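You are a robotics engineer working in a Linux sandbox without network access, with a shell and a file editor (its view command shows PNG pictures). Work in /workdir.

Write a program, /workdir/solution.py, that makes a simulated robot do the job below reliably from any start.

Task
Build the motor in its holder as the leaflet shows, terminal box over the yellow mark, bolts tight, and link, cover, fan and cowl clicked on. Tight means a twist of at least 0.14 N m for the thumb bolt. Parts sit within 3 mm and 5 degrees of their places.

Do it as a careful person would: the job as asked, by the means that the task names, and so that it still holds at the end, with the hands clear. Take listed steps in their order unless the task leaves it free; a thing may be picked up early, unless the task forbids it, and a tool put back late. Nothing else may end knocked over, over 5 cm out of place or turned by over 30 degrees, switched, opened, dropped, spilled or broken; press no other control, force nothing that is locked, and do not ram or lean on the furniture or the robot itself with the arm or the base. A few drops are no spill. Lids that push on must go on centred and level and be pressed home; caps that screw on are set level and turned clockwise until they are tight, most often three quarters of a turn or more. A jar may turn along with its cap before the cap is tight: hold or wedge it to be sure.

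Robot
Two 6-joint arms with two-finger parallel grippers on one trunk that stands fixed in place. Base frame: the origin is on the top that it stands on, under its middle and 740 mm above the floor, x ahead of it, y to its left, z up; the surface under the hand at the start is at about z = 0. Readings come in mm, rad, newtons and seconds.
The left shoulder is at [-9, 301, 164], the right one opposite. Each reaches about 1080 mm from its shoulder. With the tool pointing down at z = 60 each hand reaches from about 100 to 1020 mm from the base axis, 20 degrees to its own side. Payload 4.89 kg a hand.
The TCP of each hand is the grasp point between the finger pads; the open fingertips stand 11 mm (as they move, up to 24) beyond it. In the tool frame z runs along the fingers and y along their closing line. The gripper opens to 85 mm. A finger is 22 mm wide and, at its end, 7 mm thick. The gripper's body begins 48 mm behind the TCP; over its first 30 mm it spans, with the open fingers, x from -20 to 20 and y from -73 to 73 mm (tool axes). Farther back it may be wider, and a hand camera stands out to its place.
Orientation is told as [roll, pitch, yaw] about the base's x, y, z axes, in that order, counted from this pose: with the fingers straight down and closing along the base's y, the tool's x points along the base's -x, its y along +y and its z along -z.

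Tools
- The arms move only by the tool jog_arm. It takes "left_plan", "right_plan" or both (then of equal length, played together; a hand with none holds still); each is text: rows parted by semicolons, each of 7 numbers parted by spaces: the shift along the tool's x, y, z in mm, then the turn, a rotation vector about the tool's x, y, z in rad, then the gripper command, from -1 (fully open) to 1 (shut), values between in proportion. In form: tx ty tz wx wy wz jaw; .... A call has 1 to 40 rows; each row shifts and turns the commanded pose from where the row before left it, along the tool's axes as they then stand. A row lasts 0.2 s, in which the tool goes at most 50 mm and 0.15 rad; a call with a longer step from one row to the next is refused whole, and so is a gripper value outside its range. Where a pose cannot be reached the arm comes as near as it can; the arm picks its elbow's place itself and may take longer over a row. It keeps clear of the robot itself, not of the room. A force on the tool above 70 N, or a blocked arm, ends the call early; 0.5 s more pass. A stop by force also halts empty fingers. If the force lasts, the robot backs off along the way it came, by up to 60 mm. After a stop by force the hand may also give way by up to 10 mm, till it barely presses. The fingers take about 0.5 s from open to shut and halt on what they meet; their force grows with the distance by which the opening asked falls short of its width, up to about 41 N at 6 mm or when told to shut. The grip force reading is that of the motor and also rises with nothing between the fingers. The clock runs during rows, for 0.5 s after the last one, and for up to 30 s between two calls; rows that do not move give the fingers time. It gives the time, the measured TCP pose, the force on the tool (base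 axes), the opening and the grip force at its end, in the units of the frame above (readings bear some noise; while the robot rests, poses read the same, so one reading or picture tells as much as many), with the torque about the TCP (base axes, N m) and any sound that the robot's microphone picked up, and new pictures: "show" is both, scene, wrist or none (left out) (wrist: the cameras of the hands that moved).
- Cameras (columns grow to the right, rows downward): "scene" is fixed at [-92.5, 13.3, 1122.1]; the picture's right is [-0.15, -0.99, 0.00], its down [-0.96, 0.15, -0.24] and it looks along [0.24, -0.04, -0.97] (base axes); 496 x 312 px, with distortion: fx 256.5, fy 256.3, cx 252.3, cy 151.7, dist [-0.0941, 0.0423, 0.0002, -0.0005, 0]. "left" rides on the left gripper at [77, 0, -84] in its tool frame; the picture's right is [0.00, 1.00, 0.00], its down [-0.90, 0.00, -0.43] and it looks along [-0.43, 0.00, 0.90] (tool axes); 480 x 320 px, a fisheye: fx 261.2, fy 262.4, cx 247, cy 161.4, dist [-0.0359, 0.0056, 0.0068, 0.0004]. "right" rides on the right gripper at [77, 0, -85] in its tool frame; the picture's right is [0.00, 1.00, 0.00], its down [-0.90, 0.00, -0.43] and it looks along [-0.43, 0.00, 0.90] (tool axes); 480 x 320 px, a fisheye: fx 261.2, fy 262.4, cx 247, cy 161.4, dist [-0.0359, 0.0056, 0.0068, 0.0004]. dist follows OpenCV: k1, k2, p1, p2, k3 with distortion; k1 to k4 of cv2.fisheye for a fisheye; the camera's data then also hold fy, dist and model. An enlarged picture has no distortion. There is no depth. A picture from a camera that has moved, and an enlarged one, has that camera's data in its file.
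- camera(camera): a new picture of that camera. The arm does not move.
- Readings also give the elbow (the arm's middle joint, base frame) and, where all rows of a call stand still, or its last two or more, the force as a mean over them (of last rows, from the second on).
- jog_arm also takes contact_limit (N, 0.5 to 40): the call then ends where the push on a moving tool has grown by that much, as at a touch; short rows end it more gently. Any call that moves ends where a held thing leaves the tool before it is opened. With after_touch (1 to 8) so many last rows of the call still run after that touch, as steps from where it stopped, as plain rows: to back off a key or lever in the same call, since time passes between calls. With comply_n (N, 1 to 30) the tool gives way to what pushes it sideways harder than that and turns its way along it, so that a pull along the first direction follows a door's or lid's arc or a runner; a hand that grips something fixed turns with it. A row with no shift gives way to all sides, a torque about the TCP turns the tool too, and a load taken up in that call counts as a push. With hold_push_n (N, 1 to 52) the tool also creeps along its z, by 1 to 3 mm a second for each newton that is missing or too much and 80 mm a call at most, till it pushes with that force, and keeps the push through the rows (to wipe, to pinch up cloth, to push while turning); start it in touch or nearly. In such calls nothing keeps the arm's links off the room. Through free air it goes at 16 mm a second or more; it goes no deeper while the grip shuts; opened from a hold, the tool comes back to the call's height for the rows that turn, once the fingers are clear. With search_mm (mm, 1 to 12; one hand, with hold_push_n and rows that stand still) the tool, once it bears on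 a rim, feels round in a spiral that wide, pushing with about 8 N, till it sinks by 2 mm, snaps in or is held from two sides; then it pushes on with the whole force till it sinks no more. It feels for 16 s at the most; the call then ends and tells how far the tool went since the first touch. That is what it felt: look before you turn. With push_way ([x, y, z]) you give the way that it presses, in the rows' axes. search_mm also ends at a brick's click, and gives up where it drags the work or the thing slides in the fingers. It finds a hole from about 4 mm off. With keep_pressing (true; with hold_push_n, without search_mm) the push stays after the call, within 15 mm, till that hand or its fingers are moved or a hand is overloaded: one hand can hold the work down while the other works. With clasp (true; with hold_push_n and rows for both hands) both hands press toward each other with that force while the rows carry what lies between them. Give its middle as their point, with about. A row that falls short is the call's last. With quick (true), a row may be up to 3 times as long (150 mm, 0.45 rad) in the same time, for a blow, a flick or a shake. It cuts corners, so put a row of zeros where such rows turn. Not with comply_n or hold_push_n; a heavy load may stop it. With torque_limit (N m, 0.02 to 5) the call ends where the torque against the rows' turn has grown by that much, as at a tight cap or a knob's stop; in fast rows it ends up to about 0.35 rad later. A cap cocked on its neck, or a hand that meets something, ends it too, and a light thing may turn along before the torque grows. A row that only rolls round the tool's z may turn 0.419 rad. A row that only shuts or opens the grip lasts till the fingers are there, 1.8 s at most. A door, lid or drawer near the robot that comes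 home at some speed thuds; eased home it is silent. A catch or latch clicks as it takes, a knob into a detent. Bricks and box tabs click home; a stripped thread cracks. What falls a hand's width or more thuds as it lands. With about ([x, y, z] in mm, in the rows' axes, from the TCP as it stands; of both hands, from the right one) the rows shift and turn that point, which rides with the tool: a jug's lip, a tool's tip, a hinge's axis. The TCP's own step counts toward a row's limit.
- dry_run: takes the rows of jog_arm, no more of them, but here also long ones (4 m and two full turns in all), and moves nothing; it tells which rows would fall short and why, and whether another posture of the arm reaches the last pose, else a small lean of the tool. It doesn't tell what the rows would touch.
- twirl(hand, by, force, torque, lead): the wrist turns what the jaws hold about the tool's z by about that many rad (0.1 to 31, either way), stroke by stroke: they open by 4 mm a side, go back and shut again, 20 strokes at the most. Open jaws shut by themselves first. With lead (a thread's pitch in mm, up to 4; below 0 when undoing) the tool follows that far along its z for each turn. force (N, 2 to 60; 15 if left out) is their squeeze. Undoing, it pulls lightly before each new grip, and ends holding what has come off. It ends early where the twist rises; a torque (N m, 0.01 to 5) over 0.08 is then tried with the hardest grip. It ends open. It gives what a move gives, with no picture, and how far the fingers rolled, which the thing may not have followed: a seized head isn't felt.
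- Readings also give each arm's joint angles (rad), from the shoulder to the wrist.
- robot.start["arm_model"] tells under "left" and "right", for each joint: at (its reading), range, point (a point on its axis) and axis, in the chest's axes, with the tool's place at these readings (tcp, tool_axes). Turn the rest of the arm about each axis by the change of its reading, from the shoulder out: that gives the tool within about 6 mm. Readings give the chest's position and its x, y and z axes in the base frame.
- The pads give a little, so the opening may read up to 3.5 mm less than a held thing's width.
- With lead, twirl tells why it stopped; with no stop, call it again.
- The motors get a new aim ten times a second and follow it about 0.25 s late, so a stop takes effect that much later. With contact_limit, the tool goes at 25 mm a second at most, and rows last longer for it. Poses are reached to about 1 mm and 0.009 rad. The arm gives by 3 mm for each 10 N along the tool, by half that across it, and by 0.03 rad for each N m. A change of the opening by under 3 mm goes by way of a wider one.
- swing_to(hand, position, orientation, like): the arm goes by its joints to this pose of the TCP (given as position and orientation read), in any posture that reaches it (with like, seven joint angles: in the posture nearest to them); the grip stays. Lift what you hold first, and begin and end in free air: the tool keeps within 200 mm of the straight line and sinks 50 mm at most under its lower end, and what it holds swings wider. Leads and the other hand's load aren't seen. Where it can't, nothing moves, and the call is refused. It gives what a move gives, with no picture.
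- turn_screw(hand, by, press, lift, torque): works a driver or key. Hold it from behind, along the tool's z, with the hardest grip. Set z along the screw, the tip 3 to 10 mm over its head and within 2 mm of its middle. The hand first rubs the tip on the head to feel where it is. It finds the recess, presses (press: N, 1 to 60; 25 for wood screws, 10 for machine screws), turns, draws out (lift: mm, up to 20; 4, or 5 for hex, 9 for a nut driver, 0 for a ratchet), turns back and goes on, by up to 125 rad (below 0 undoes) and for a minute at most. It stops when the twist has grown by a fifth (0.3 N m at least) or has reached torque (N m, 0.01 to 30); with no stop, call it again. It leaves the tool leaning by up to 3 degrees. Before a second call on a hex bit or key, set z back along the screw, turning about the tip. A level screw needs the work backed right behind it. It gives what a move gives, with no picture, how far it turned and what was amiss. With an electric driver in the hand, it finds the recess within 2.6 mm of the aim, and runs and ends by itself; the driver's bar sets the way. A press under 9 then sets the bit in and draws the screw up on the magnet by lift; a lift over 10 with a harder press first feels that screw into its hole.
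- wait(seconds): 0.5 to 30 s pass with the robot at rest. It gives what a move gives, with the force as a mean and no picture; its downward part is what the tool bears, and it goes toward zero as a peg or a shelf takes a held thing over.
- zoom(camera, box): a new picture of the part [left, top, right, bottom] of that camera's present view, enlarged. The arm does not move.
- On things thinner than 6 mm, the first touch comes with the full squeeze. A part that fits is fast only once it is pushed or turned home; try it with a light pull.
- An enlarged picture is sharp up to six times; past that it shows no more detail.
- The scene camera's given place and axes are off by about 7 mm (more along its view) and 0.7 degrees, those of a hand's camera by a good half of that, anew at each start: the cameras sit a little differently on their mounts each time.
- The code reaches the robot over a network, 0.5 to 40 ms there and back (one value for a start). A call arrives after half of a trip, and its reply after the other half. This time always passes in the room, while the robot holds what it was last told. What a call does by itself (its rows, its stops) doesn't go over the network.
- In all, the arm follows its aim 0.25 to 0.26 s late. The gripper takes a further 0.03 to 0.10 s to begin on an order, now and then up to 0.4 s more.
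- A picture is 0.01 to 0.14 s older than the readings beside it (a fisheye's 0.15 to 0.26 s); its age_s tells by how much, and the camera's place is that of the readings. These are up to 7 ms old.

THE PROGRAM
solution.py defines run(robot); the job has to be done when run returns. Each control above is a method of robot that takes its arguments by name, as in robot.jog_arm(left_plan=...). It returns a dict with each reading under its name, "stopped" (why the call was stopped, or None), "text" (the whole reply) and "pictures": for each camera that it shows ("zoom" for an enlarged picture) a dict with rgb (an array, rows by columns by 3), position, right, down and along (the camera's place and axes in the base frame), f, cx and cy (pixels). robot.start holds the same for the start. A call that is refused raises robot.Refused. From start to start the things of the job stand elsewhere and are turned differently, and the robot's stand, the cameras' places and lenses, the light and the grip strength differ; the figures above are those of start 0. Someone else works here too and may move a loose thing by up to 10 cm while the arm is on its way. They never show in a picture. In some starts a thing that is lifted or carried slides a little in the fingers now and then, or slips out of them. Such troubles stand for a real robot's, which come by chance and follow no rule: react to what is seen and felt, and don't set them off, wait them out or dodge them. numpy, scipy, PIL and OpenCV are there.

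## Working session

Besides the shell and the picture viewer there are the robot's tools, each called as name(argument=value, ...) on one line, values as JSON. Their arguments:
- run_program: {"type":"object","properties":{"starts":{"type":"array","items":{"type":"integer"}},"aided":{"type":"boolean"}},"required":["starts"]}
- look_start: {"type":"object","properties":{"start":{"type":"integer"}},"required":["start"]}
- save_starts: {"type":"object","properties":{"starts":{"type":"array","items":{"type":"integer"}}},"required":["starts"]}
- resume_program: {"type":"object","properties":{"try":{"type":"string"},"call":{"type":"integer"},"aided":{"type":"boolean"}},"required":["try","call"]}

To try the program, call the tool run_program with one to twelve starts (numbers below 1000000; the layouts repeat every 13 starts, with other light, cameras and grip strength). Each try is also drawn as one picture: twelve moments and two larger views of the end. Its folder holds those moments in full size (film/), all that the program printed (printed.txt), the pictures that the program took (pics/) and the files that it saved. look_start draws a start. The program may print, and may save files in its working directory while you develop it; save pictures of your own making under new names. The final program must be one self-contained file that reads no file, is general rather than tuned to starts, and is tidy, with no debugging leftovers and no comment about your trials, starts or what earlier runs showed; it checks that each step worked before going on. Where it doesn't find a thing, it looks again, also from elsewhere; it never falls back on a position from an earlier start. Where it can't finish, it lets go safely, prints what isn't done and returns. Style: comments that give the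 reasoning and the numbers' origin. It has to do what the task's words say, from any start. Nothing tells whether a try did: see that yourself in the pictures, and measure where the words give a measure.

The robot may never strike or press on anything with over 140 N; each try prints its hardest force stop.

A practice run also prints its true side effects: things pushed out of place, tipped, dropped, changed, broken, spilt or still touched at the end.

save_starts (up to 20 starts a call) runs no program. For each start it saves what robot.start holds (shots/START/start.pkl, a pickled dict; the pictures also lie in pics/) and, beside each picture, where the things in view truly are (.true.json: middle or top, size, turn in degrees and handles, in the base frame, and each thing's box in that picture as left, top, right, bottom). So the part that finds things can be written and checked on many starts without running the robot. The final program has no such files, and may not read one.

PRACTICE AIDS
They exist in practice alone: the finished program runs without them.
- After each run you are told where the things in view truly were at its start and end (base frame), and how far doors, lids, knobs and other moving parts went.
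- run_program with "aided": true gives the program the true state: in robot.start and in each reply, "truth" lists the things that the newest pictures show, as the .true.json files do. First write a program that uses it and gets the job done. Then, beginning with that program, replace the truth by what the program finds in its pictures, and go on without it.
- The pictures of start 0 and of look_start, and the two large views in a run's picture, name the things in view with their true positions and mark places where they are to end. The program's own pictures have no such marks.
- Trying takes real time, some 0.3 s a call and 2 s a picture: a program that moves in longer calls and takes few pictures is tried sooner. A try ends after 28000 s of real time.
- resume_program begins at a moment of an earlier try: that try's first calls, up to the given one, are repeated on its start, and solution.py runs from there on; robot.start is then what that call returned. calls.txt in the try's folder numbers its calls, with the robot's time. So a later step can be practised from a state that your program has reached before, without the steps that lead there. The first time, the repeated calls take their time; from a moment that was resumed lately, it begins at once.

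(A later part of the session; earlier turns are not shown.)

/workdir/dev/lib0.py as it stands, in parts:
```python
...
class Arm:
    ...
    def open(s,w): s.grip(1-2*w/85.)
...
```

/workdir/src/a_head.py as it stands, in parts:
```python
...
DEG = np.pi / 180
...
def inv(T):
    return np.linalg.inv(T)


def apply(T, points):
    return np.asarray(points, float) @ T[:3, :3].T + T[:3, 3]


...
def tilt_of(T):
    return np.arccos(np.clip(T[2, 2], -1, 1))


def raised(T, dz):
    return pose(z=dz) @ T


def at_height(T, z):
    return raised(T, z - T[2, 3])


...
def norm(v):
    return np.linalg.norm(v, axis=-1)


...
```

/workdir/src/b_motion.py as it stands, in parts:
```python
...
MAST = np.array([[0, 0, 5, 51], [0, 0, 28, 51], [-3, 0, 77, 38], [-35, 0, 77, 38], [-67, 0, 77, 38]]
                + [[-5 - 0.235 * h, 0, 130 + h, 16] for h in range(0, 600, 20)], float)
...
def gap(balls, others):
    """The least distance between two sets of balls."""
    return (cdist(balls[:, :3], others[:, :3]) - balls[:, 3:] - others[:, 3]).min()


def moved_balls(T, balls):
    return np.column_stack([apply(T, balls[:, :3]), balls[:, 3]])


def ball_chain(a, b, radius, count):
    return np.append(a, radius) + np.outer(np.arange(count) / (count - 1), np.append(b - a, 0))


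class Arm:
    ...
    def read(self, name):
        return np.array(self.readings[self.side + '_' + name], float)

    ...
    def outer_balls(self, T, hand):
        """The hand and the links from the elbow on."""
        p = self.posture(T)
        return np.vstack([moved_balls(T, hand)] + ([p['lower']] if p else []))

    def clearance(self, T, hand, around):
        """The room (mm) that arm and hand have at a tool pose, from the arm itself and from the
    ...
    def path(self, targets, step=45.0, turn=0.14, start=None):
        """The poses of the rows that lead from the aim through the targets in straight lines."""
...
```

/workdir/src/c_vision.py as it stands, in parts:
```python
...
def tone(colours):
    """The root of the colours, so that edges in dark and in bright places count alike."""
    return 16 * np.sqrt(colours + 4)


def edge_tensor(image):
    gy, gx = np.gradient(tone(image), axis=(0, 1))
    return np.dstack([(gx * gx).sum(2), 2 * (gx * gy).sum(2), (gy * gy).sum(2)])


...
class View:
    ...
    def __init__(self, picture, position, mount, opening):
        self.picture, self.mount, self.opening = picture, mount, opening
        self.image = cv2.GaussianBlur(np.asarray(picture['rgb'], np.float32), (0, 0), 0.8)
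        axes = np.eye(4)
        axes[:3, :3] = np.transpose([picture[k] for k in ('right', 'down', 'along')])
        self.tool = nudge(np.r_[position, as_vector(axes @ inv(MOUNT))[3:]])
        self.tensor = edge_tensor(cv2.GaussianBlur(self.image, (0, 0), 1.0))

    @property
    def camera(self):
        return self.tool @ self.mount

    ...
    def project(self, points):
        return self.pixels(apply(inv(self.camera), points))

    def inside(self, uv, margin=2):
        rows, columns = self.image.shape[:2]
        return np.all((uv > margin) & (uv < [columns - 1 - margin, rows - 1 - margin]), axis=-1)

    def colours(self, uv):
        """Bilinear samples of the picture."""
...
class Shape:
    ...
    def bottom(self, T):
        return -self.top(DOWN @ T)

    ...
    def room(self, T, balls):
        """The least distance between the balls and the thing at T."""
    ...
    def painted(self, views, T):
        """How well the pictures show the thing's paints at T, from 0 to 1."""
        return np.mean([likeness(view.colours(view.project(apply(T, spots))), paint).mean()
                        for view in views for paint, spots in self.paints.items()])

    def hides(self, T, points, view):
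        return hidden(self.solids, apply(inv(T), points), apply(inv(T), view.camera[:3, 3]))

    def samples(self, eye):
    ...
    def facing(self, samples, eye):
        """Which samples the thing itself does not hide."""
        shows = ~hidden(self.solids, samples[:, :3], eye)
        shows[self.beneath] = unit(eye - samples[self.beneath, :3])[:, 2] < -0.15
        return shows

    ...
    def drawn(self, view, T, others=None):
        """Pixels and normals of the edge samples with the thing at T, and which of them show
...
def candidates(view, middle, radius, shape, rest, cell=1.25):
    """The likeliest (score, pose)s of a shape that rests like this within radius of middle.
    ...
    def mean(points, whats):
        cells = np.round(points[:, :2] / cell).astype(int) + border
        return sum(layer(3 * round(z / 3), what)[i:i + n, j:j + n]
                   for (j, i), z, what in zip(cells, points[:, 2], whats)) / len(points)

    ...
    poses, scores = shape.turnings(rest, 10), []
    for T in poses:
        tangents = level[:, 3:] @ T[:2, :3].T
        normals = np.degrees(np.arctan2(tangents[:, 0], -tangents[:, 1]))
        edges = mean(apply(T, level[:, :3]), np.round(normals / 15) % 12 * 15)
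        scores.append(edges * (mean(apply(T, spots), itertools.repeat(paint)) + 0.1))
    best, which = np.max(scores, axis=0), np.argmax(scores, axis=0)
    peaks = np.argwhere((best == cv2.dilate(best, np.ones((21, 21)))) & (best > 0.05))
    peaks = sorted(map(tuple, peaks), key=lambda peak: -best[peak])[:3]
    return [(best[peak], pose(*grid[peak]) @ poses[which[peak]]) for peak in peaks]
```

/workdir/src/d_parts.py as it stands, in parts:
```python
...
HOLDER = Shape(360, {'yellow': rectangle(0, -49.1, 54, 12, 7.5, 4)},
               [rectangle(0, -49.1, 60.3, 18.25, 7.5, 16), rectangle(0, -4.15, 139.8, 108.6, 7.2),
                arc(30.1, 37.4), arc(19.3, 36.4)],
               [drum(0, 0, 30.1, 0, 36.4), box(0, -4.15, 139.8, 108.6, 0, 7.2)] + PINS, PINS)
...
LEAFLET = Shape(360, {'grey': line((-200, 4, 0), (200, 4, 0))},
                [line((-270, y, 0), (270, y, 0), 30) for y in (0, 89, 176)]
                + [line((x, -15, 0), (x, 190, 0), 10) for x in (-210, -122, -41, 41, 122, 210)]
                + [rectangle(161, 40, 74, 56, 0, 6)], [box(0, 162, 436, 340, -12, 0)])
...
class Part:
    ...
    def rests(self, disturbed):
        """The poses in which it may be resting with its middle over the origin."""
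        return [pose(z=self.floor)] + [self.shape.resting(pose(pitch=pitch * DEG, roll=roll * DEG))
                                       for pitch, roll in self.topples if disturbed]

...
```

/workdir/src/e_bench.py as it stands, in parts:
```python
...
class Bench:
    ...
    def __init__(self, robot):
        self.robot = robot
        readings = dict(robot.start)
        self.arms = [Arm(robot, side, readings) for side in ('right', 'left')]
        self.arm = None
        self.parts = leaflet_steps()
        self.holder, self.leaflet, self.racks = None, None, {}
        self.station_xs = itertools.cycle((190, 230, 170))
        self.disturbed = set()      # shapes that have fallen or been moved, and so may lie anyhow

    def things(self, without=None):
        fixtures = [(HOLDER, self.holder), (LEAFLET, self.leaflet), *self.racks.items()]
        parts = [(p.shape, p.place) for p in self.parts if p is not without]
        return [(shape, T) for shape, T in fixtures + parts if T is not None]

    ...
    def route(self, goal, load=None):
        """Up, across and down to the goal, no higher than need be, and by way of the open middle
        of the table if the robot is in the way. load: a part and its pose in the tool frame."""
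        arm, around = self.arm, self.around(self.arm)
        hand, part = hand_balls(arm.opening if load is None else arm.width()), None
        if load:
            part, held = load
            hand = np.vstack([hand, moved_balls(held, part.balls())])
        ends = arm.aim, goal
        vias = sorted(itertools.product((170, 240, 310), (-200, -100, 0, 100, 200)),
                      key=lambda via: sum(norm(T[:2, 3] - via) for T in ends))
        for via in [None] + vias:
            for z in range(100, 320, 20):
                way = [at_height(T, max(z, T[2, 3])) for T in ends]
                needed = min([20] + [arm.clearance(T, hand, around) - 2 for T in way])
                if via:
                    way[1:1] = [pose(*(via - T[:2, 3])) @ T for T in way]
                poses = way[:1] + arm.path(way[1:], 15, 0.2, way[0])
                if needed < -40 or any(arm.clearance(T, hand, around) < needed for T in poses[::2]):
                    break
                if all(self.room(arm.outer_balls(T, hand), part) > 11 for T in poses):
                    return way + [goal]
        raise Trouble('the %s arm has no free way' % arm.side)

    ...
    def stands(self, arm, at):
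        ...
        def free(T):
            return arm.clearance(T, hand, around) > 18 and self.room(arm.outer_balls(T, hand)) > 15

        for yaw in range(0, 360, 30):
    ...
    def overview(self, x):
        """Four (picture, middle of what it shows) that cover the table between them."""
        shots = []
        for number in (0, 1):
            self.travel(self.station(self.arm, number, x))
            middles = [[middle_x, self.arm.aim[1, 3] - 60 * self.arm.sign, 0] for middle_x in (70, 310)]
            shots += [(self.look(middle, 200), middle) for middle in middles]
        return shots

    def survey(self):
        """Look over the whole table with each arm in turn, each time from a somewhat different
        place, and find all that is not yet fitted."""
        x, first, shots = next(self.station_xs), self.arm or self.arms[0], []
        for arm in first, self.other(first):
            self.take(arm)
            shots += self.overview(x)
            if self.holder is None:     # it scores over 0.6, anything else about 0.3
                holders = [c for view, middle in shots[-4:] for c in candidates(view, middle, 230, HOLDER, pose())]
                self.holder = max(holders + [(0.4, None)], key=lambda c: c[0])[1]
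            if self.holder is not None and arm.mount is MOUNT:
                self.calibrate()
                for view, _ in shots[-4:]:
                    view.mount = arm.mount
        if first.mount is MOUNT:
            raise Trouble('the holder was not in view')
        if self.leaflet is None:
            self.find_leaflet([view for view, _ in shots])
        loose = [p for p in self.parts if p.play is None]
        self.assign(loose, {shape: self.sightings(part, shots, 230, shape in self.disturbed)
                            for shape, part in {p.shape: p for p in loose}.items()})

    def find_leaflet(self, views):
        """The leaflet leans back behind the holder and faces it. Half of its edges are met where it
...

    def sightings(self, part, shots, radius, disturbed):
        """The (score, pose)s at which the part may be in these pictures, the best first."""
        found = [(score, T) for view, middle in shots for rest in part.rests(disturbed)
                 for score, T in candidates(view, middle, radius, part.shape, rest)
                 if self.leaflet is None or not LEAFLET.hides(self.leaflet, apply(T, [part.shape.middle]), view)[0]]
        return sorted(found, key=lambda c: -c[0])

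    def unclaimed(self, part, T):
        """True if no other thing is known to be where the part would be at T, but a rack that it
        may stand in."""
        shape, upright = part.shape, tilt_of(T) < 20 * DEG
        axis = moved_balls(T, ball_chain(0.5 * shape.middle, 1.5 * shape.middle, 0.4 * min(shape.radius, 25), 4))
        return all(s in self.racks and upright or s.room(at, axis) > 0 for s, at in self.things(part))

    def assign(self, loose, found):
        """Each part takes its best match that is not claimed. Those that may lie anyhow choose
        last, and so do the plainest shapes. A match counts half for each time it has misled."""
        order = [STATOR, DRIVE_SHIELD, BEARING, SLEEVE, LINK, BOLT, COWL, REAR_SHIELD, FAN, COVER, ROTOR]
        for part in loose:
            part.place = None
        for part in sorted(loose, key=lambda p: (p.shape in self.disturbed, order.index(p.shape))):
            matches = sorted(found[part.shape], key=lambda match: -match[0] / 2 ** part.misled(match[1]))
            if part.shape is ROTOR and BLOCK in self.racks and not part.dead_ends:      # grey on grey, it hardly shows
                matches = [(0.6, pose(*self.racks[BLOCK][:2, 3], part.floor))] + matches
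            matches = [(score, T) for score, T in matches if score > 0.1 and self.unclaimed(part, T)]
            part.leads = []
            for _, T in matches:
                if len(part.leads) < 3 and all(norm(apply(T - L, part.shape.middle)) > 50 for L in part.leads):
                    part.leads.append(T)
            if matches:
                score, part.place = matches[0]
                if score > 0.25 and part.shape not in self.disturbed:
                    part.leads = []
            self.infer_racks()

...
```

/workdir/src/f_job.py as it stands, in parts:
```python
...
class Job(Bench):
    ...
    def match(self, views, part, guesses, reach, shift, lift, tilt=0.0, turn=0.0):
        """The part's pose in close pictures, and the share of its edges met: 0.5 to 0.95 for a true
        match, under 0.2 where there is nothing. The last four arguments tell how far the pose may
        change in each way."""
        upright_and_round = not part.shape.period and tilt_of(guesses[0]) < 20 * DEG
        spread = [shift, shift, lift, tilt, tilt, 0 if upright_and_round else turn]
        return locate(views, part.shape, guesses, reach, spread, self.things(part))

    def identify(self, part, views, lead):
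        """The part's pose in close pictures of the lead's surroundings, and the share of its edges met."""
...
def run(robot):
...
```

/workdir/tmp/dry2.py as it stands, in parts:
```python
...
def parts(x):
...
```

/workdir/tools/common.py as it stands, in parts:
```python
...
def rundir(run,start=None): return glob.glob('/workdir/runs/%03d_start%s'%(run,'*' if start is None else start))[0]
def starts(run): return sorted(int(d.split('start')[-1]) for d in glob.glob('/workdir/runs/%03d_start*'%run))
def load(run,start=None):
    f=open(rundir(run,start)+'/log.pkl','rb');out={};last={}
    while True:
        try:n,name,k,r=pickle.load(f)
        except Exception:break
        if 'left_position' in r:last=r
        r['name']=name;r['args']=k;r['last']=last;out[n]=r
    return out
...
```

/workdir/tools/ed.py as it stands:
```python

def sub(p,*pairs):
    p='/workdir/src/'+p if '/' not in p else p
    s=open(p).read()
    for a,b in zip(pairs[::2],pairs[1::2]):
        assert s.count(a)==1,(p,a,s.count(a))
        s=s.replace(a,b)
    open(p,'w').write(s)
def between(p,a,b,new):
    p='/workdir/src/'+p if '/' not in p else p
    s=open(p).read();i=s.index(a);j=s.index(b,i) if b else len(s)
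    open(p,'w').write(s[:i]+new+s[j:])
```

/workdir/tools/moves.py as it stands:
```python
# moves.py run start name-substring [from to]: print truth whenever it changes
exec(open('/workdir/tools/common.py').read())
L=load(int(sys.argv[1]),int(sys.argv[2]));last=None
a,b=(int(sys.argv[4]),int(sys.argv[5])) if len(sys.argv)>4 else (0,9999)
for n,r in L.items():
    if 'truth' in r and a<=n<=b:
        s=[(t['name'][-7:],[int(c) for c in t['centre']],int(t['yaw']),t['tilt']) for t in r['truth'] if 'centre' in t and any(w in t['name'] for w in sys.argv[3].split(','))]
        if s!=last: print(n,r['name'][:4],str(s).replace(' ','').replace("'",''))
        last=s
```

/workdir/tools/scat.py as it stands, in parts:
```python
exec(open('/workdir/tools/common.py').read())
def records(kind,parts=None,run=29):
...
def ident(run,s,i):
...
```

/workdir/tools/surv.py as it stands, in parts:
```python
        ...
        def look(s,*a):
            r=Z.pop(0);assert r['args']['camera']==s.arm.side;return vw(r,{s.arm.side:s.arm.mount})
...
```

View /workdir/tmp/a.png

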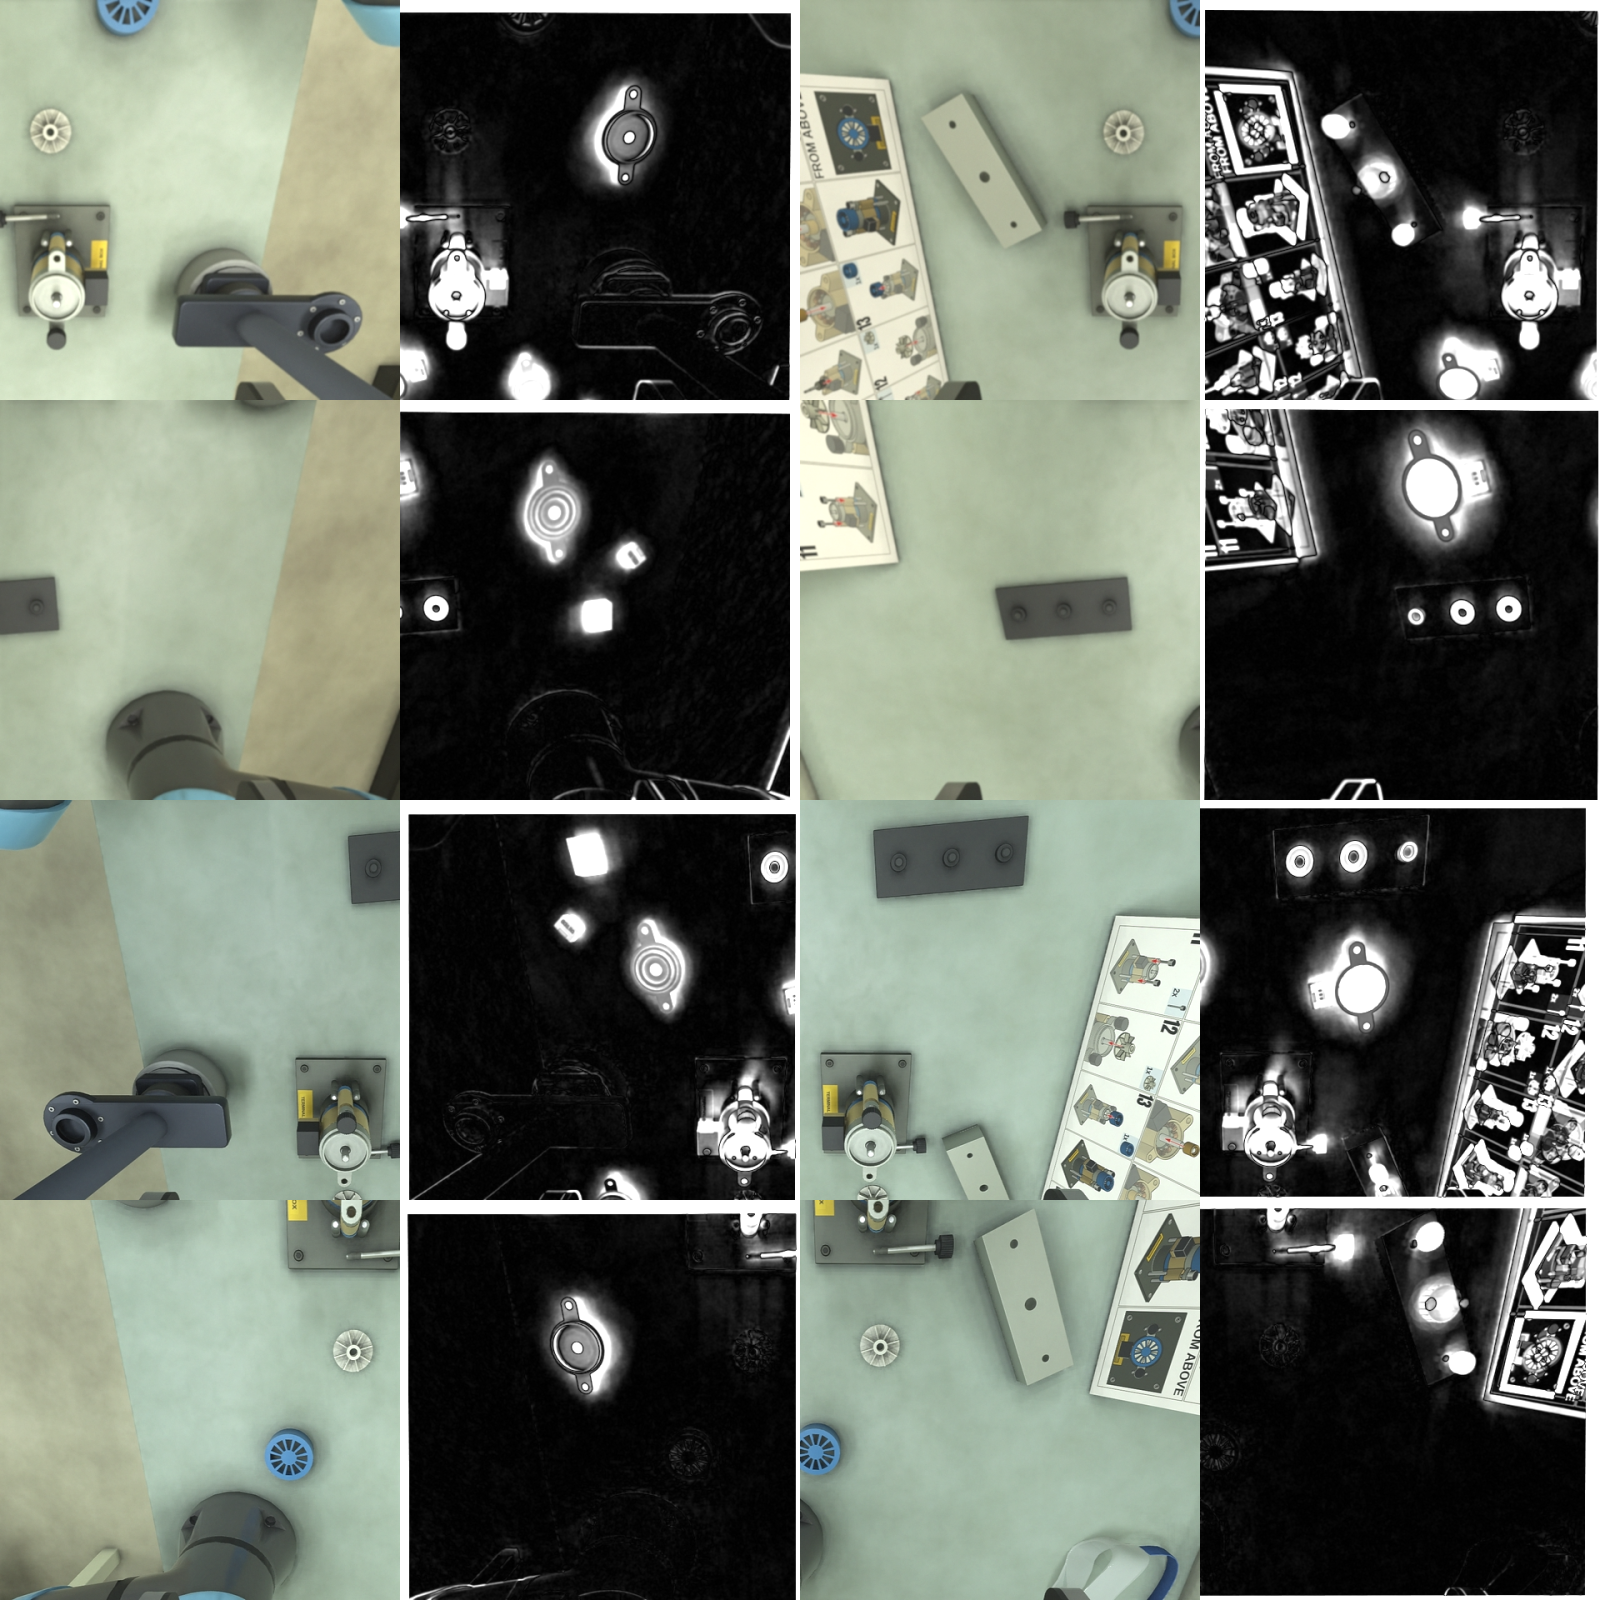

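```bash
cd /workdir && export OMP_NUM_THREADS=1 OPENBLAS_NUM_THREADS=1 && cp -r src old/src_v5 && cat > tmp/t.py <<'E'
exec(open('/workdir/tools/ed.py').read())
between('e_bench.py','    def sightings(','    def assign(','''    def sightings(self, part, shots, radius, disturbed):
        """The (score, pose)s at which the part may be in these pictures, the best first. Neither the
        leaflet nor the mast may pass for it. One that fell is likelier where the table has changed."""
        found = []
        for (view, middle), rest in itertools.product(shots, part.rests(disturbed)):
            for score, T in candidates(view, middle, radius, part.shape, rest):
                at = apply(T, part.shape.middle)
                if self.leaflet is not None and LEAFLET.hides(self.leaflet, [at], view)[0]:
                    continue
                if gap(ball_chain(at, view.camera[:3, 3], 0, 40), MAST) > 0:
                    found.append((score * (1 + 1.5 * disturbed * self.novelty(part.shape, T, view)), T))
        return sorted(found, key=lambda match: -match[0])

    def novelty(self, shape, T, view):
        """The share of the thing at T that lies where the first picture from the same station was
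        different, and not because another part has come or gone there."""
        if view.earlier is None:
            return 0.0
        points = apply(T, np.vstack([*shape.paints.values(), np.outer(np.linspace(0.3, 1.7, 8), shape.middle)]))
        pixels = [(v, v.project(points)) for v in (view, view.earlier)]
        now, then = (tone(v.colours(uv) * 128 / v.brightness) for v, uv in pixels)
        changed = (norm(now - then) > 12) & view.earlier.inside(pixels[1][1])       # bare table stays within 6
        for other, at in self.laid_out + [(p.shape, p.place) for p in self.parts if p.play is not None]:
            changed &= ~other.hides(at, points, view)
        return changed.mean()

    def unclaimed(self, part, T):
        """True if no other thing is known to be where the part's axis would be at T."""
        axis = moved_balls(T, ball_chain(0.5 * part.shape.middle, 1.5 * part.shape.middle, 1, 4))
        # A part may stand in a rack, and one that lies on the holder's base looks sunk into it.
        return all(shape.room(at, axis + [0, 0, 8 * (shape is HOLDER), 0]) > 0
                   for shape, at in self.things(part) if shape not in self.racks)

''')
sub('e_bench.py','''        self.station_xs = itertools.cycle((190, 230, 170))
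''','''        self.station_xs = itertools.cycle((190, 190, 230, 190, 170))
        self.first_views, self.laid_out = {}, []        # what the first survey saw, to compare with
''','''            shots += [(self.look(middle, 200), middle) for middle in middles]
        return shots
''','''            shots += [(self.look(middle, 200), middle) for middle in middles]
        for i, (view, _) in enumerate(shots):
            view.earlier = self.first_views.setdefault((self.arm, x, i), view)
        return shots
''','''each time from a somewhat different
        place, and''','''now and then from somewhat different
        places, and''','''                            for shape, part in {p.shape: p for p in loose}.items()})
''','''                            for shape, part in {p.shape: p for p in loose}.items()})
        self.laid_out = self.laid_out or [(p.shape, p.place) for p in loose if p.place is not None]
''','''        for via in [None] + vias:
            for z in range(100, 320, 20):
                way = [at_height(T, max(z, T[2, 3])) for T in ends]
                needed = min([20] + [arm.clearance(T, hand, around) - 2 for T in way])
''','''        for slack, via in itertools.product((0, 15), [None] + vias):
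            for z in range(100, 320, 20):
                way = [at_height(T, max(z, T[2, 3])) for T in ends]
                needed = min([20] + [arm.clearance(T, hand, around) - 2 for T in way]) - slack
''','''            return arm.clearance(T, hand, around) > 18 and self.room(arm.outer_balls(T, hand)) > 15
''','''            return (all(arm.clearance(raised(T, dz), hand, around) > 18 for dz in (0, 60, 120))
                    and self.room(arm.outer_balls(T, hand)) > 15)
''')
sub('c_vision.py','''        self.tensor = edge_tensor(cv2.GaussianBlur(self.image, (0, 0), 1.0))
''','''        self.tensor = edge_tensor(cv2.GaussianBlur(self.image, (0, 0), 1.0))
        self.brightness = np.median(self.image)
        self.earlier = None     # the first view from the same place, if it is kept
''','''key=lambda peak: -best[peak])[:3]''','''key=lambda peak: -best[peak])[:8]''')
E
python tmp/t.py; timeout 570 python tools/surv.py 25,31
```

```text
25:11 leaflet True racks 2 1/4 1 2/1 2/6 0/3 1 1 1 1/3 1 1 1 1 
25:13 leaflet True racks 2 2/1 1 2/1 1/4 3/4 1 1 2 2/0 1 0 2 2 
25:14 leaflet True racks 2 1/1 1 0/0 2/1 2/1 1 2 1 3/4 0 0 2 1 
25:15 leaflet True racks 2 0/3 1 stator:1/5? 1/1 1/3 1 1 1 1/3 1 1 0 1 
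25:16 leaflet True racks 2 1/4 2 1/4 2/3 2/2 0 1 0 1/0 1 1 1 2 
25:17 leaflet True racks 2 1/3 1 1/4 2/8 2/2 1 0 0 1/4 0 0 0 1 
25:18 leaflet True racks 2 2/4 1 1/5 0/3 3/4 1 1 2 1/2 1 2 2 2 
25:19 leaflet True racks 2 1/1 2 1/3 1/4 1/1 1 1 2 2/4 1 1 1 1 
25:21 leaflet True racks 2 1/1 1 1/2 2/1 1/5 0 1 1 1/1 0 0 1 0 
25:22 leaflet True racks 2 2/3 2 1/4 2/1 2/6 2 1 2 5/1 1 2 1 2 
25:23 leaflet True racks 2 drive shield:2/26 2 3/2 2/6 3/5 2 1 1 2/2 3 1 2 2 
25:25 leaflet True racks 2 1/4 1 1/5 2/0 1/3 1 2 1 2/4 0 1 1 2 
31:38 leaflet True racks 2 0/4 1 1/5 1/0 2/3 1 1 2 2/4 2 1 1 2 
31:39 leaflet True racks 2 1/1 2 2/1 2/4 3/6 0 2 1 0/0 1 1 1 2 
31:40 leaflet True racks 2 2/1 2 2/0 2/1 2/1 0 3 2 2/4 1 0 2 2 
31:41 leaflet True racks 2 0/3 0 0/5 1/1 1/3 1 2 1 1/3 2 1 2 2 
31:42 leaflet True racks 2 1/4 1 stator:1/4? 1/3 2/2 0 0 2 1/0 1 1 1 1 
31:43 leaflet True racks 2 2/3 0 2/4 5/8 2/2 1 2 1 1/4 3 1 1 4 
31:44 leaflet True racks 2 1/6 1 stator:2/5? 1/3 1/4 1 0 1 0/2 1 2 0 0 
31:45 leaflet True racks 2 1/1 2 0/3 1/4 2/1 1 1 1 1/4 2 2 1 2 
```

```bash
cd /workdir && export OMP_NUM_THREADS=1 OPENBLAS_NUM_THREADS=1 && cat > tmp/t.py <<'E'
exec(open('/workdir/tools/ed.py').read())
between('e_bench.py','    def unclaimed(','    def assign(','''    def unclaimed(self, part, T):
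        """True if no other thing is known to be where the part's axis would be at T, but a rack
        that it may stand in."""
        axis = moved_balls(T, ball_chain(0.5 * part.shape.middle, 1.5 * part.shape.middle, 0.5, 4))
        return all(shape in self.racks and tilt_of(T) < 20 * DEG or shape.room(at, axis) > 0
                   for shape, at in self.things(part))

''')
sub('e_bench.py','''            matches = [(score, T) for score, T in matches if score > 0.1 and self.unclaimed(part, T)]
''','''            lift = 8 * (part.shape in self.disturbed)       # it may lie on the holder's base or the plate
            matches = [(score, T) for score, T in matches if score > 0.1 and self.unclaimed(part, raised(T, lift))]
''')
E
python tmp/t.py; cat > tools/ids.py <<'E'
# replay recorded identifications: ids.py run[,run] [part-name filter]
exec(open('/workdir/tools/scat.py').read())
from multiprocessing import Pool
def one(a):
    J,d,vs=ident(*a);p=J.parts[d['part']];t=d['truth'];T,sh=J.identify(p,vs,d['lead'])
    far=t and norm((apply(d['lead'],p.shape.middle)-t['centre'])[:2])
    if T is None: return '%d:%d:%d %-14s none, true %s away'%(*a,p.name,t and round(far))
    e=t and norm(apply(T,p.shape.middle+[0,-12.5*(p.name=='stator'),0])-t['centre'])
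    vis=[p.shape.drawn(v,T,J.things(p))[2].sum()/p.shape.facing(p.shape.samples(eye),eye).sum() for v in vs for eye in [apply(inv(T),v.camera[:3,3])]]
    ss=[J.match([v],p,[T],1,1,.5,.02,.02)[1] for v in vs]
    return '%d:%d:%d %-14s %s share %.2f paint %.2f tilt %3.0f/%s bottom %.0f err %s, true %s away vis %s sh %s'%(*a,p.name,'TRUE ' if t and e<6 else 'false',sh,p.shape.painted(vs,T),tilt_of(T)/DEG,t and t['tilt'],p.shape.bottom(T),t and round(e,1),t and round(far),np.round(vis,1),np.round(ss,2))
if __name__=='__main__':
    cv2.setNumThreads(1);A=[]
    for w in sys.argv[1].split(','):
        if ':' in w: A.append(tuple(map(int,w.split(':'))));continue
        for s in starts(int(w)):
            if os.path.exists(rundir(int(w),s)+'/ids.pkl'): A+=[(int(w),s,i) for i,d in enumerate(pickle.load(open(rundir(int(w),s)+'/ids.pkl','rb'))) if len(sys.argv)<3 or d['share']>float(sys.argv[2])]
    with Pool(2) as p:
        for o in p.imap(one,A,2):print(o,flush=True)
E
nohup python tools/ids.py 31 > tmp/i1.txt 2>&1 &
sleep 575; wc -l tmp/i1.txt
```

```text
92 tmp/i1.txt
```

```bash
cd /workdir && sleep 100; wc -l tmp/i1.txt; grep none tmp/i1.txt | cut -c1-60 | tr '\n' ';'; echo; grep false tmp/i1.txt | awk '{s=$0; sub(/.*share /,"",s); d=$0; sub(/.*true /,"",d); if (s+0>0.27 || d+0<85) print}' | cut -c4-; grep TRUE tmp/i1.txt | awk '{s=$0; sub(/.*share /,"",s); if (s+0<0.66) print}' | cut -c4-
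```

```text
106 tmp/i1.txt
31:41:0 link           none, true 223 away;31:41:1 link           none, true 125 away;31:43:7 first bolt     none, true 173 away;31:43:17 second bolt    none, true 39 away;31:43:24 second bolt    none, true 58 away;31:44:1 second bearing none, true 119 away;31:44:2 second bearing none, true 121 away;31:45:0 stator         none, true 201 away;31:45:1 stator         none, true 151 away;
38:1 rotor          false share 0.40 paint 0.84 tilt  89/90 bottom 7 err 186.4, true 171 away vis [0.1 0.2 0.3 0.5] sh [0.17 0.45 0.44 0.37]
38:4 first bolt     false share 0.38 paint 0.69 tilt  84/84 bottom 11 err 172.7, true 89 away vis [0.  0.1 0.2 0.1] sh [0.   0.32 0.68 0.44]
40:0 rotor          false share 0.29 paint 0.85 tilt  89/90 bottom -9 err 123.6, true 95 away vis [0.5 0.8 0.8 0.8] sh [0.38 0.25 0.25 0.33]
42:2 sleeve         false share 0.49 paint 0.40 tilt  92/90 bottom 39 err 89.7, true 36 away vis [0.1 0.2 0.8 0.7] sh [0.37 0.48 0.69 0.49]
42:4 second bolt    false share 0.30 paint 0.75 tilt   3/84 bottom -0 err 131.9, true 117 away vis [0.9 0.9 0.2 0.9] sh [0.39 0.2  0.37 0.23]
42:7 second bolt    false share 0.42 paint 1.00 tilt  84/84 bottom -9 err 427.7, true 389 away vis [0.4 0.4 0.3 0.3] sh [0.43 0.19 0.49 0.41]
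42:9 second bolt    false share 0.45 paint 1.00 tilt  84/84 bottom 40 err 224.8, true 216 away vis [0.3 0.4 0.2 0.2] sh [0.55 0.26 0.41 0.49]
42:10 second bolt    false share 0.31 paint 0.57 tilt  84/84 bottom 23 err 216.8, true 221 away vis [0.6 0.7 0.7 0.2] sh [0.26 0.18 0.41 0.36]
43:5 first bolt     false share 0.27 paint 0.34 tilt   4/92 bottom 39 err 75.6, true 65 away vis [1. 1. 1. 1.] sh [0.25 0.02 0.28 0.3 ]
43:6 first bolt     false share 0.17 paint 0.25 tilt   2/92 bottom 45 err 77.0, true 35 away vis [1. 1. 1. 1.] sh [0.1  0.19 0.15 0.25]
43:11 second bolt    false share 0.33 paint 0.86 tilt  96/92 bottom -0 err 9.8, true 27 away vis [0.9 0.9 0.7 0.9] sh [0.32 0.3  0.37 0.35]
43:13 second bolt    false share 0.38 paint 0.91 tilt  84/92 bottom 31 err 123.9, true 125 away vis [0.5 0.4 0.2 0.3] sh [0.37 0.59 0.39 0.37]
43:14 second bolt    false share 0.35 paint 0.66 tilt  84/92 bottom 47 err 105.3, true 121 away vis [0.7 0.7 0.3 0.7] sh [0.23 0.33 0.58 0.36]
43:16 second bolt    false share 0.29 paint 0.92 tilt  84/92 bottom 7 err 34.3, true 49 away vis [1. 1. 1. 1.] sh [0.22 0.27 0.32 0.53]
43:20 second bolt    false share 0.55 paint 0.56 tilt  82/92 bottom 5 err 102.1, true 194 away vis [0.4 0.1 0.9 0.2] sh [0.47 0.84 0.3  0.64]
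43:21 second bolt    false share 0.12 paint 0.47 tilt   1/92 bottom 12 err 52.0, true 39 away vis [1. 1. 1. 1.] sh [0.28 0.19 0.06 0.06]
43:25 second bolt    false share 0.57 paint 0.78 tilt  82/92 bottom 11 err 105.8, true 39 away vis [0.1 0.7 0.9 0.1] sh [0.88 0.33 0.45 0.69]
43:26 second bolt    false share 0.36 paint 0.84 tilt  97/92 bottom 8 err 17.1, true 105 away vis [0.1 0.  0.6 0.1] sh [0.58 0.13 0.38 0.33]
43:27 second bolt    false share 0.47 paint 1.00 tilt  84/92 bottom -0 err 65.2, true 46 away vis [0.8 0.8 0.8 0.8] sh [0.49 0.47 0.45 0.48]
43:29 second bolt    false share 0.61 paint 0.76 tilt  82/92 bottom 10 err 107.6, true 39 away vis [0.2 0.7 0.9 0.1] sh [0.88 0.33 0.42 0.81]
45:4 cover          false share 0.32 paint 0.88 tilt  88/90 bottom -0 err 139.3, true 173 away vis [0.4 0.7 0.9 1. ] sh [0.16 0.46 0.25 0.38]
45:5 cover          false share 0.46 paint 0.85 tilt  94/90 bottom -0 err 192.2, true 139 away vis [0.2 0.4 0.5 0.6] sh [0.56 0.37 0.78 0.24]
45:8 second bolt    false share 0.51 paint 0.59 tilt  85/84 bottom 21 err 222.6, true 191 away vis [0.5 0.2 0.3 0.2] sh [0.51 0.51 0.54 0.38]
45:9 second bolt    false share 0.45 paint 0.50 tilt  84/84 bottom 13 err 218.2, true 210 away vis [1.  0.9 0.3 0.2] sh [0.37 0.3  0.54 0.7 ]
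38:3 rotor          TRUE  share 0.61 paint 1.00 tilt  90/90 bottom -0 err 0.6, true 3 away vis [1.  1.  0.9 1. ] sh [0.61 0.61 0.66 0.54]
39:1 cover          TRUE  share 0.62 paint 1.00 tilt   0/0 bottom 7 err 1.3, true 0 away vis [1.  1.  0.9 1. ] sh [0.63 0.55 0.62 0.69]
39:2 cover          TRUE  share 0.61 paint 1.00 tilt   1/0 bottom 7 err 1.4, true 2 away vis [0.9 1.  1.  1. ] sh [0.57 0.7  0.56 0.66]
40:3 rotor          TRUE  share 0.59 paint 1.00 tilt  90/90 bottom -0 err 0.1, true 6 away vis [0.9 1.  1.  1. ] sh [0.57 0.61 0.65 0.55]
40:7 rotor          TRUE  share 0.57 paint 1.00 tilt  91/90 bottom 0 err 0.3, true 8 away vis [1. 1. 1. 1.] sh [0.48 0.42 0.7  0.66]
41:2 link           TRUE  share 0.65 paint 0.68 tilt 179/180 bottom 0 err 0.6, true 2 away vis [1. 1. 1. 1.] sh [0.5  0.73 0.77 0.57]
42:11 second bolt    TRUE  share 0.62 paint 0.95 tilt  84/84 bottom 0 err 1.0, true 3 away vis [1.  1.  0.5 1. ] sh [0.55 0.64 0.68 0.6 ]
43:0 rotor          TRUE  share 0.43 paint 1.00 tilt  90/90 bottom 0 err 1.5, true 79 away vis [0.9 1.  0.9 0.8] sh [0.41 0.46 0.48 0.34]
43:1 rotor          TRUE  share 0.43 paint 1.00 tilt  90/90 bottom -0 err 0.8, true 1 away vis [1.  1.  0.9 0.9] sh [0.44 0.42 0.51 0.28]
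```

```bash
cd /workdir && export OMP_NUM_THREADS=1; grep -n -E "heard|: fitted" runs/031_start39/out.txt | sed -E 's/F \[.*w / /' | cut -c1-150 | head -20; timeout 100 python tools/moves.py 31 39 link,cover 150 300 | cut -c1-150 | head -30; grep -E "pop" runs/0*/out.txt | sed -E 's/F \[.*w / /; s/\{.*\}//' | cut -c1-250
```

```text
96:drive shield: fitted
124:first bearing: fitted
153:stator: fitted
207:   #167 242s jog_a r [157.1, -30.0, 100.4] [0.003, 0.005, -3.14]  22.0 32.2  heard: snap
214:link: fitted
272:   #221 365s jog_a l [136.6, 16.1, 66.7] [0.011, 0.421, 2.909]  42.9 2.4  heard: pop
345:   #282 497s jog_a l [146.2, -29.4, 97.8] [0.007, 0.428, -3.137]  lies on the row's line, as far along as t
353:cover: fitted
379:rotor: fitted
407:sleeve: fitted
438:second bearing: fitted
515:rear shield: fitted
543:first bolt: fitted
636:second bolt: fitted
738:   #616 1085s jog_a l [198.9, -29.5, 140.1] [-0.002, 0.0, -2.093]  lies on the row's line, as far along as t
746:fan: fitted
764:   #636 1110s jog_a l [198.2, -29.3, 130.3] [-0.002, -0.002, -2.093]  lies on the row's line, as far along as t
772:cowl: fitted
150 jog_ [(talink,[258,121,10],-135,0),(lcover,[123,265,13],-126,0)]
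159 jog_ [(talink,[259,122,10],-134,1),(lcover,[123,265,13],-126,0)]
161 jog_ [(talink,[258,122,50],-134,1),(lcover,[123,265,13],-126,0)]
162 jog_ [(talink,[158,-30,101],-89,1),(lcover,[123,265,13],-126,0)]
164 jog_ [(talink,[159,-29,88],-89,1),(lcover,[123,265,13],-126,0)]
165 jog_ [(talink,[158,-30,87],-89,1),(lcover,[123,265,13],-126,0)]
166 jog_ [(talink,[158,-30,81],-89,1),(lcover,[123,265,13],-126,0)]
167 jog_ [(talink,[158,-30,77],-89,0),(lcover,[123,265,13],-126,0)]
169 jog_ [(talink,[157,-30,77],-89,0),(lcover,[123,265,13],-126,0)]
176 zoom [(lcover,[123,265,13],-126,0)]
183 jog_ [(lcover,[123,265,52],-126,0)]
184 jog_ [(lcover,[151,16,21],-102,0)]
191 zoom [(talink,[157,-30,77],-89,0),(lcover,[151,16,21],-102,0)]
219 zoom [(lcover,[151,16,21],-102,0)]
231 zoom [(talink,[158,-30,78],-90,0),(lcover,[151,16,21],-102,0)]
244 zoom [(lcover,[151,16,21],-102,0)]
257 zoom [(talink,[157,-30,78],-90,0),(lcover,[151,16,21],-102,0)]
270 zoom [(lcover,[151,16,21],-102,0)]
276 jog_ [(lcover,[152,14,21],-101,1)]
278 jog_ [(lcover,[152,15,61],-101,1)]
279 jog_ [(lcover,[158,-30,119],-89,1)]
281 jog_ [(lcover,[158,-30,105],-89,1)]
282 jog_ [(lcover,[158,-30,79],-89,1)]
283 jog_ [(lcover,[158,-30,79],-89,0)]
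284 jog_ [(lcover,[158,-29,79],-89,1)]
285 jog_ [(lcover,[158,-29,79],-89,0)]
runs/023_start0/out.txt:   #187 251s jog_a r [154.3, -28.2, 101.1] [0.019, 0.038, 3.135]  the measured one
runs/027_start35/out.txt:   #351 706s jog_a l [105.7, -32.3, 107.8] [0.026, 0.866, 0.042]  the measured one
runs/031_start39/out.txt:   #221 365s jog_a l [136.6, 16.1, 66.7] [0.011, 0.421, 2.909]  42.9 2.4  heard: pop
```

```bash
cd /workdir && export OMP_NUM_THREADS=1; cat > tmp/t.py <<'E'
exec(open('/workdir/tools/common.py').read())
for run in (23,24,25,27,31):
  for s in starts(run):
    L=load(run,s);o=open(rundir(run,s)+'/out.txt').read()
    print(run,s,' '.join('%d:%s'%(n,str(r['heard']).replace(' ','')) for n,r in L.items() if r.get('heard') and str(r['heard']).replace('thud','').strip(', ')),'|',sum(o.count(k+': fitted') for k in('link','cover','fan','cowl')))
E
timeout 500 python tmp/t.py
```

```text
23 0 163:snap 187:pop 192:snap | 2
23 2  | 0
23 6 115:snap | 1
23 7 118:snap 179:snap 425:snap 452:snap | 4
24 0  | 0
24 7  | 0
24 9  | 0
24 11  | 0
25 11  | 0
25 13 204:snap 224:snap 455:snap 477:snap | 4
25 14 229:snap 248:snap 481:snap 499:snap | 4
25 15 177:snap 199:snap | 2
25 16 144:snap 164:snap 386:snap 405:snap | 4
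25 17 112:snap 143:snap 359:snap 384:snap | 4
25 18 114:snap 139:snap 425:snap 445:snap | 4
25 19 138:snap 191:snap | 2
25 21  | 0
25 22 114:snap 133:snap 373:snap 440:snap | 4
25 23 113:snap 134:snap 354:snap | 3
25 25 123:snap 144:snap 396:snap 416:snap | 4
27 15 194:snap 212:snap 445:snap 468:snap | 4
27 19 117:snap 159:snap 409:snap 431:snap | 4
27 21 148:snap 170:snap 401:snap 427:snap | 4
27 23 111:snap 131:snap 358:snap 397:snap | 4
27 26 341:snap 389:snap 634:snap 651:snap | 4
27 29 118:snap 140:snap | 2
27 30 160:snap 188:snap | 2
27 35 144:snap 351:pop 383:snap | 2
31 38 139:snap 165:snap 585:snap 648:snap | 4
31 39 167:snap 221:pop 282:snap 616:snap 636:snap | 4
31 40 134:snap 154:snap 653:snap 673:snap | 4
31 41 241:snap 265:snap 517:snap 577:snap | 4
31 42 145:snap 193:snap | 2
31 43 128:snap 164:snap | 2
31 44 143:snap 176:snap | 2
31 45 239:snap 380:snap 781:snap 801:snap | 4
```

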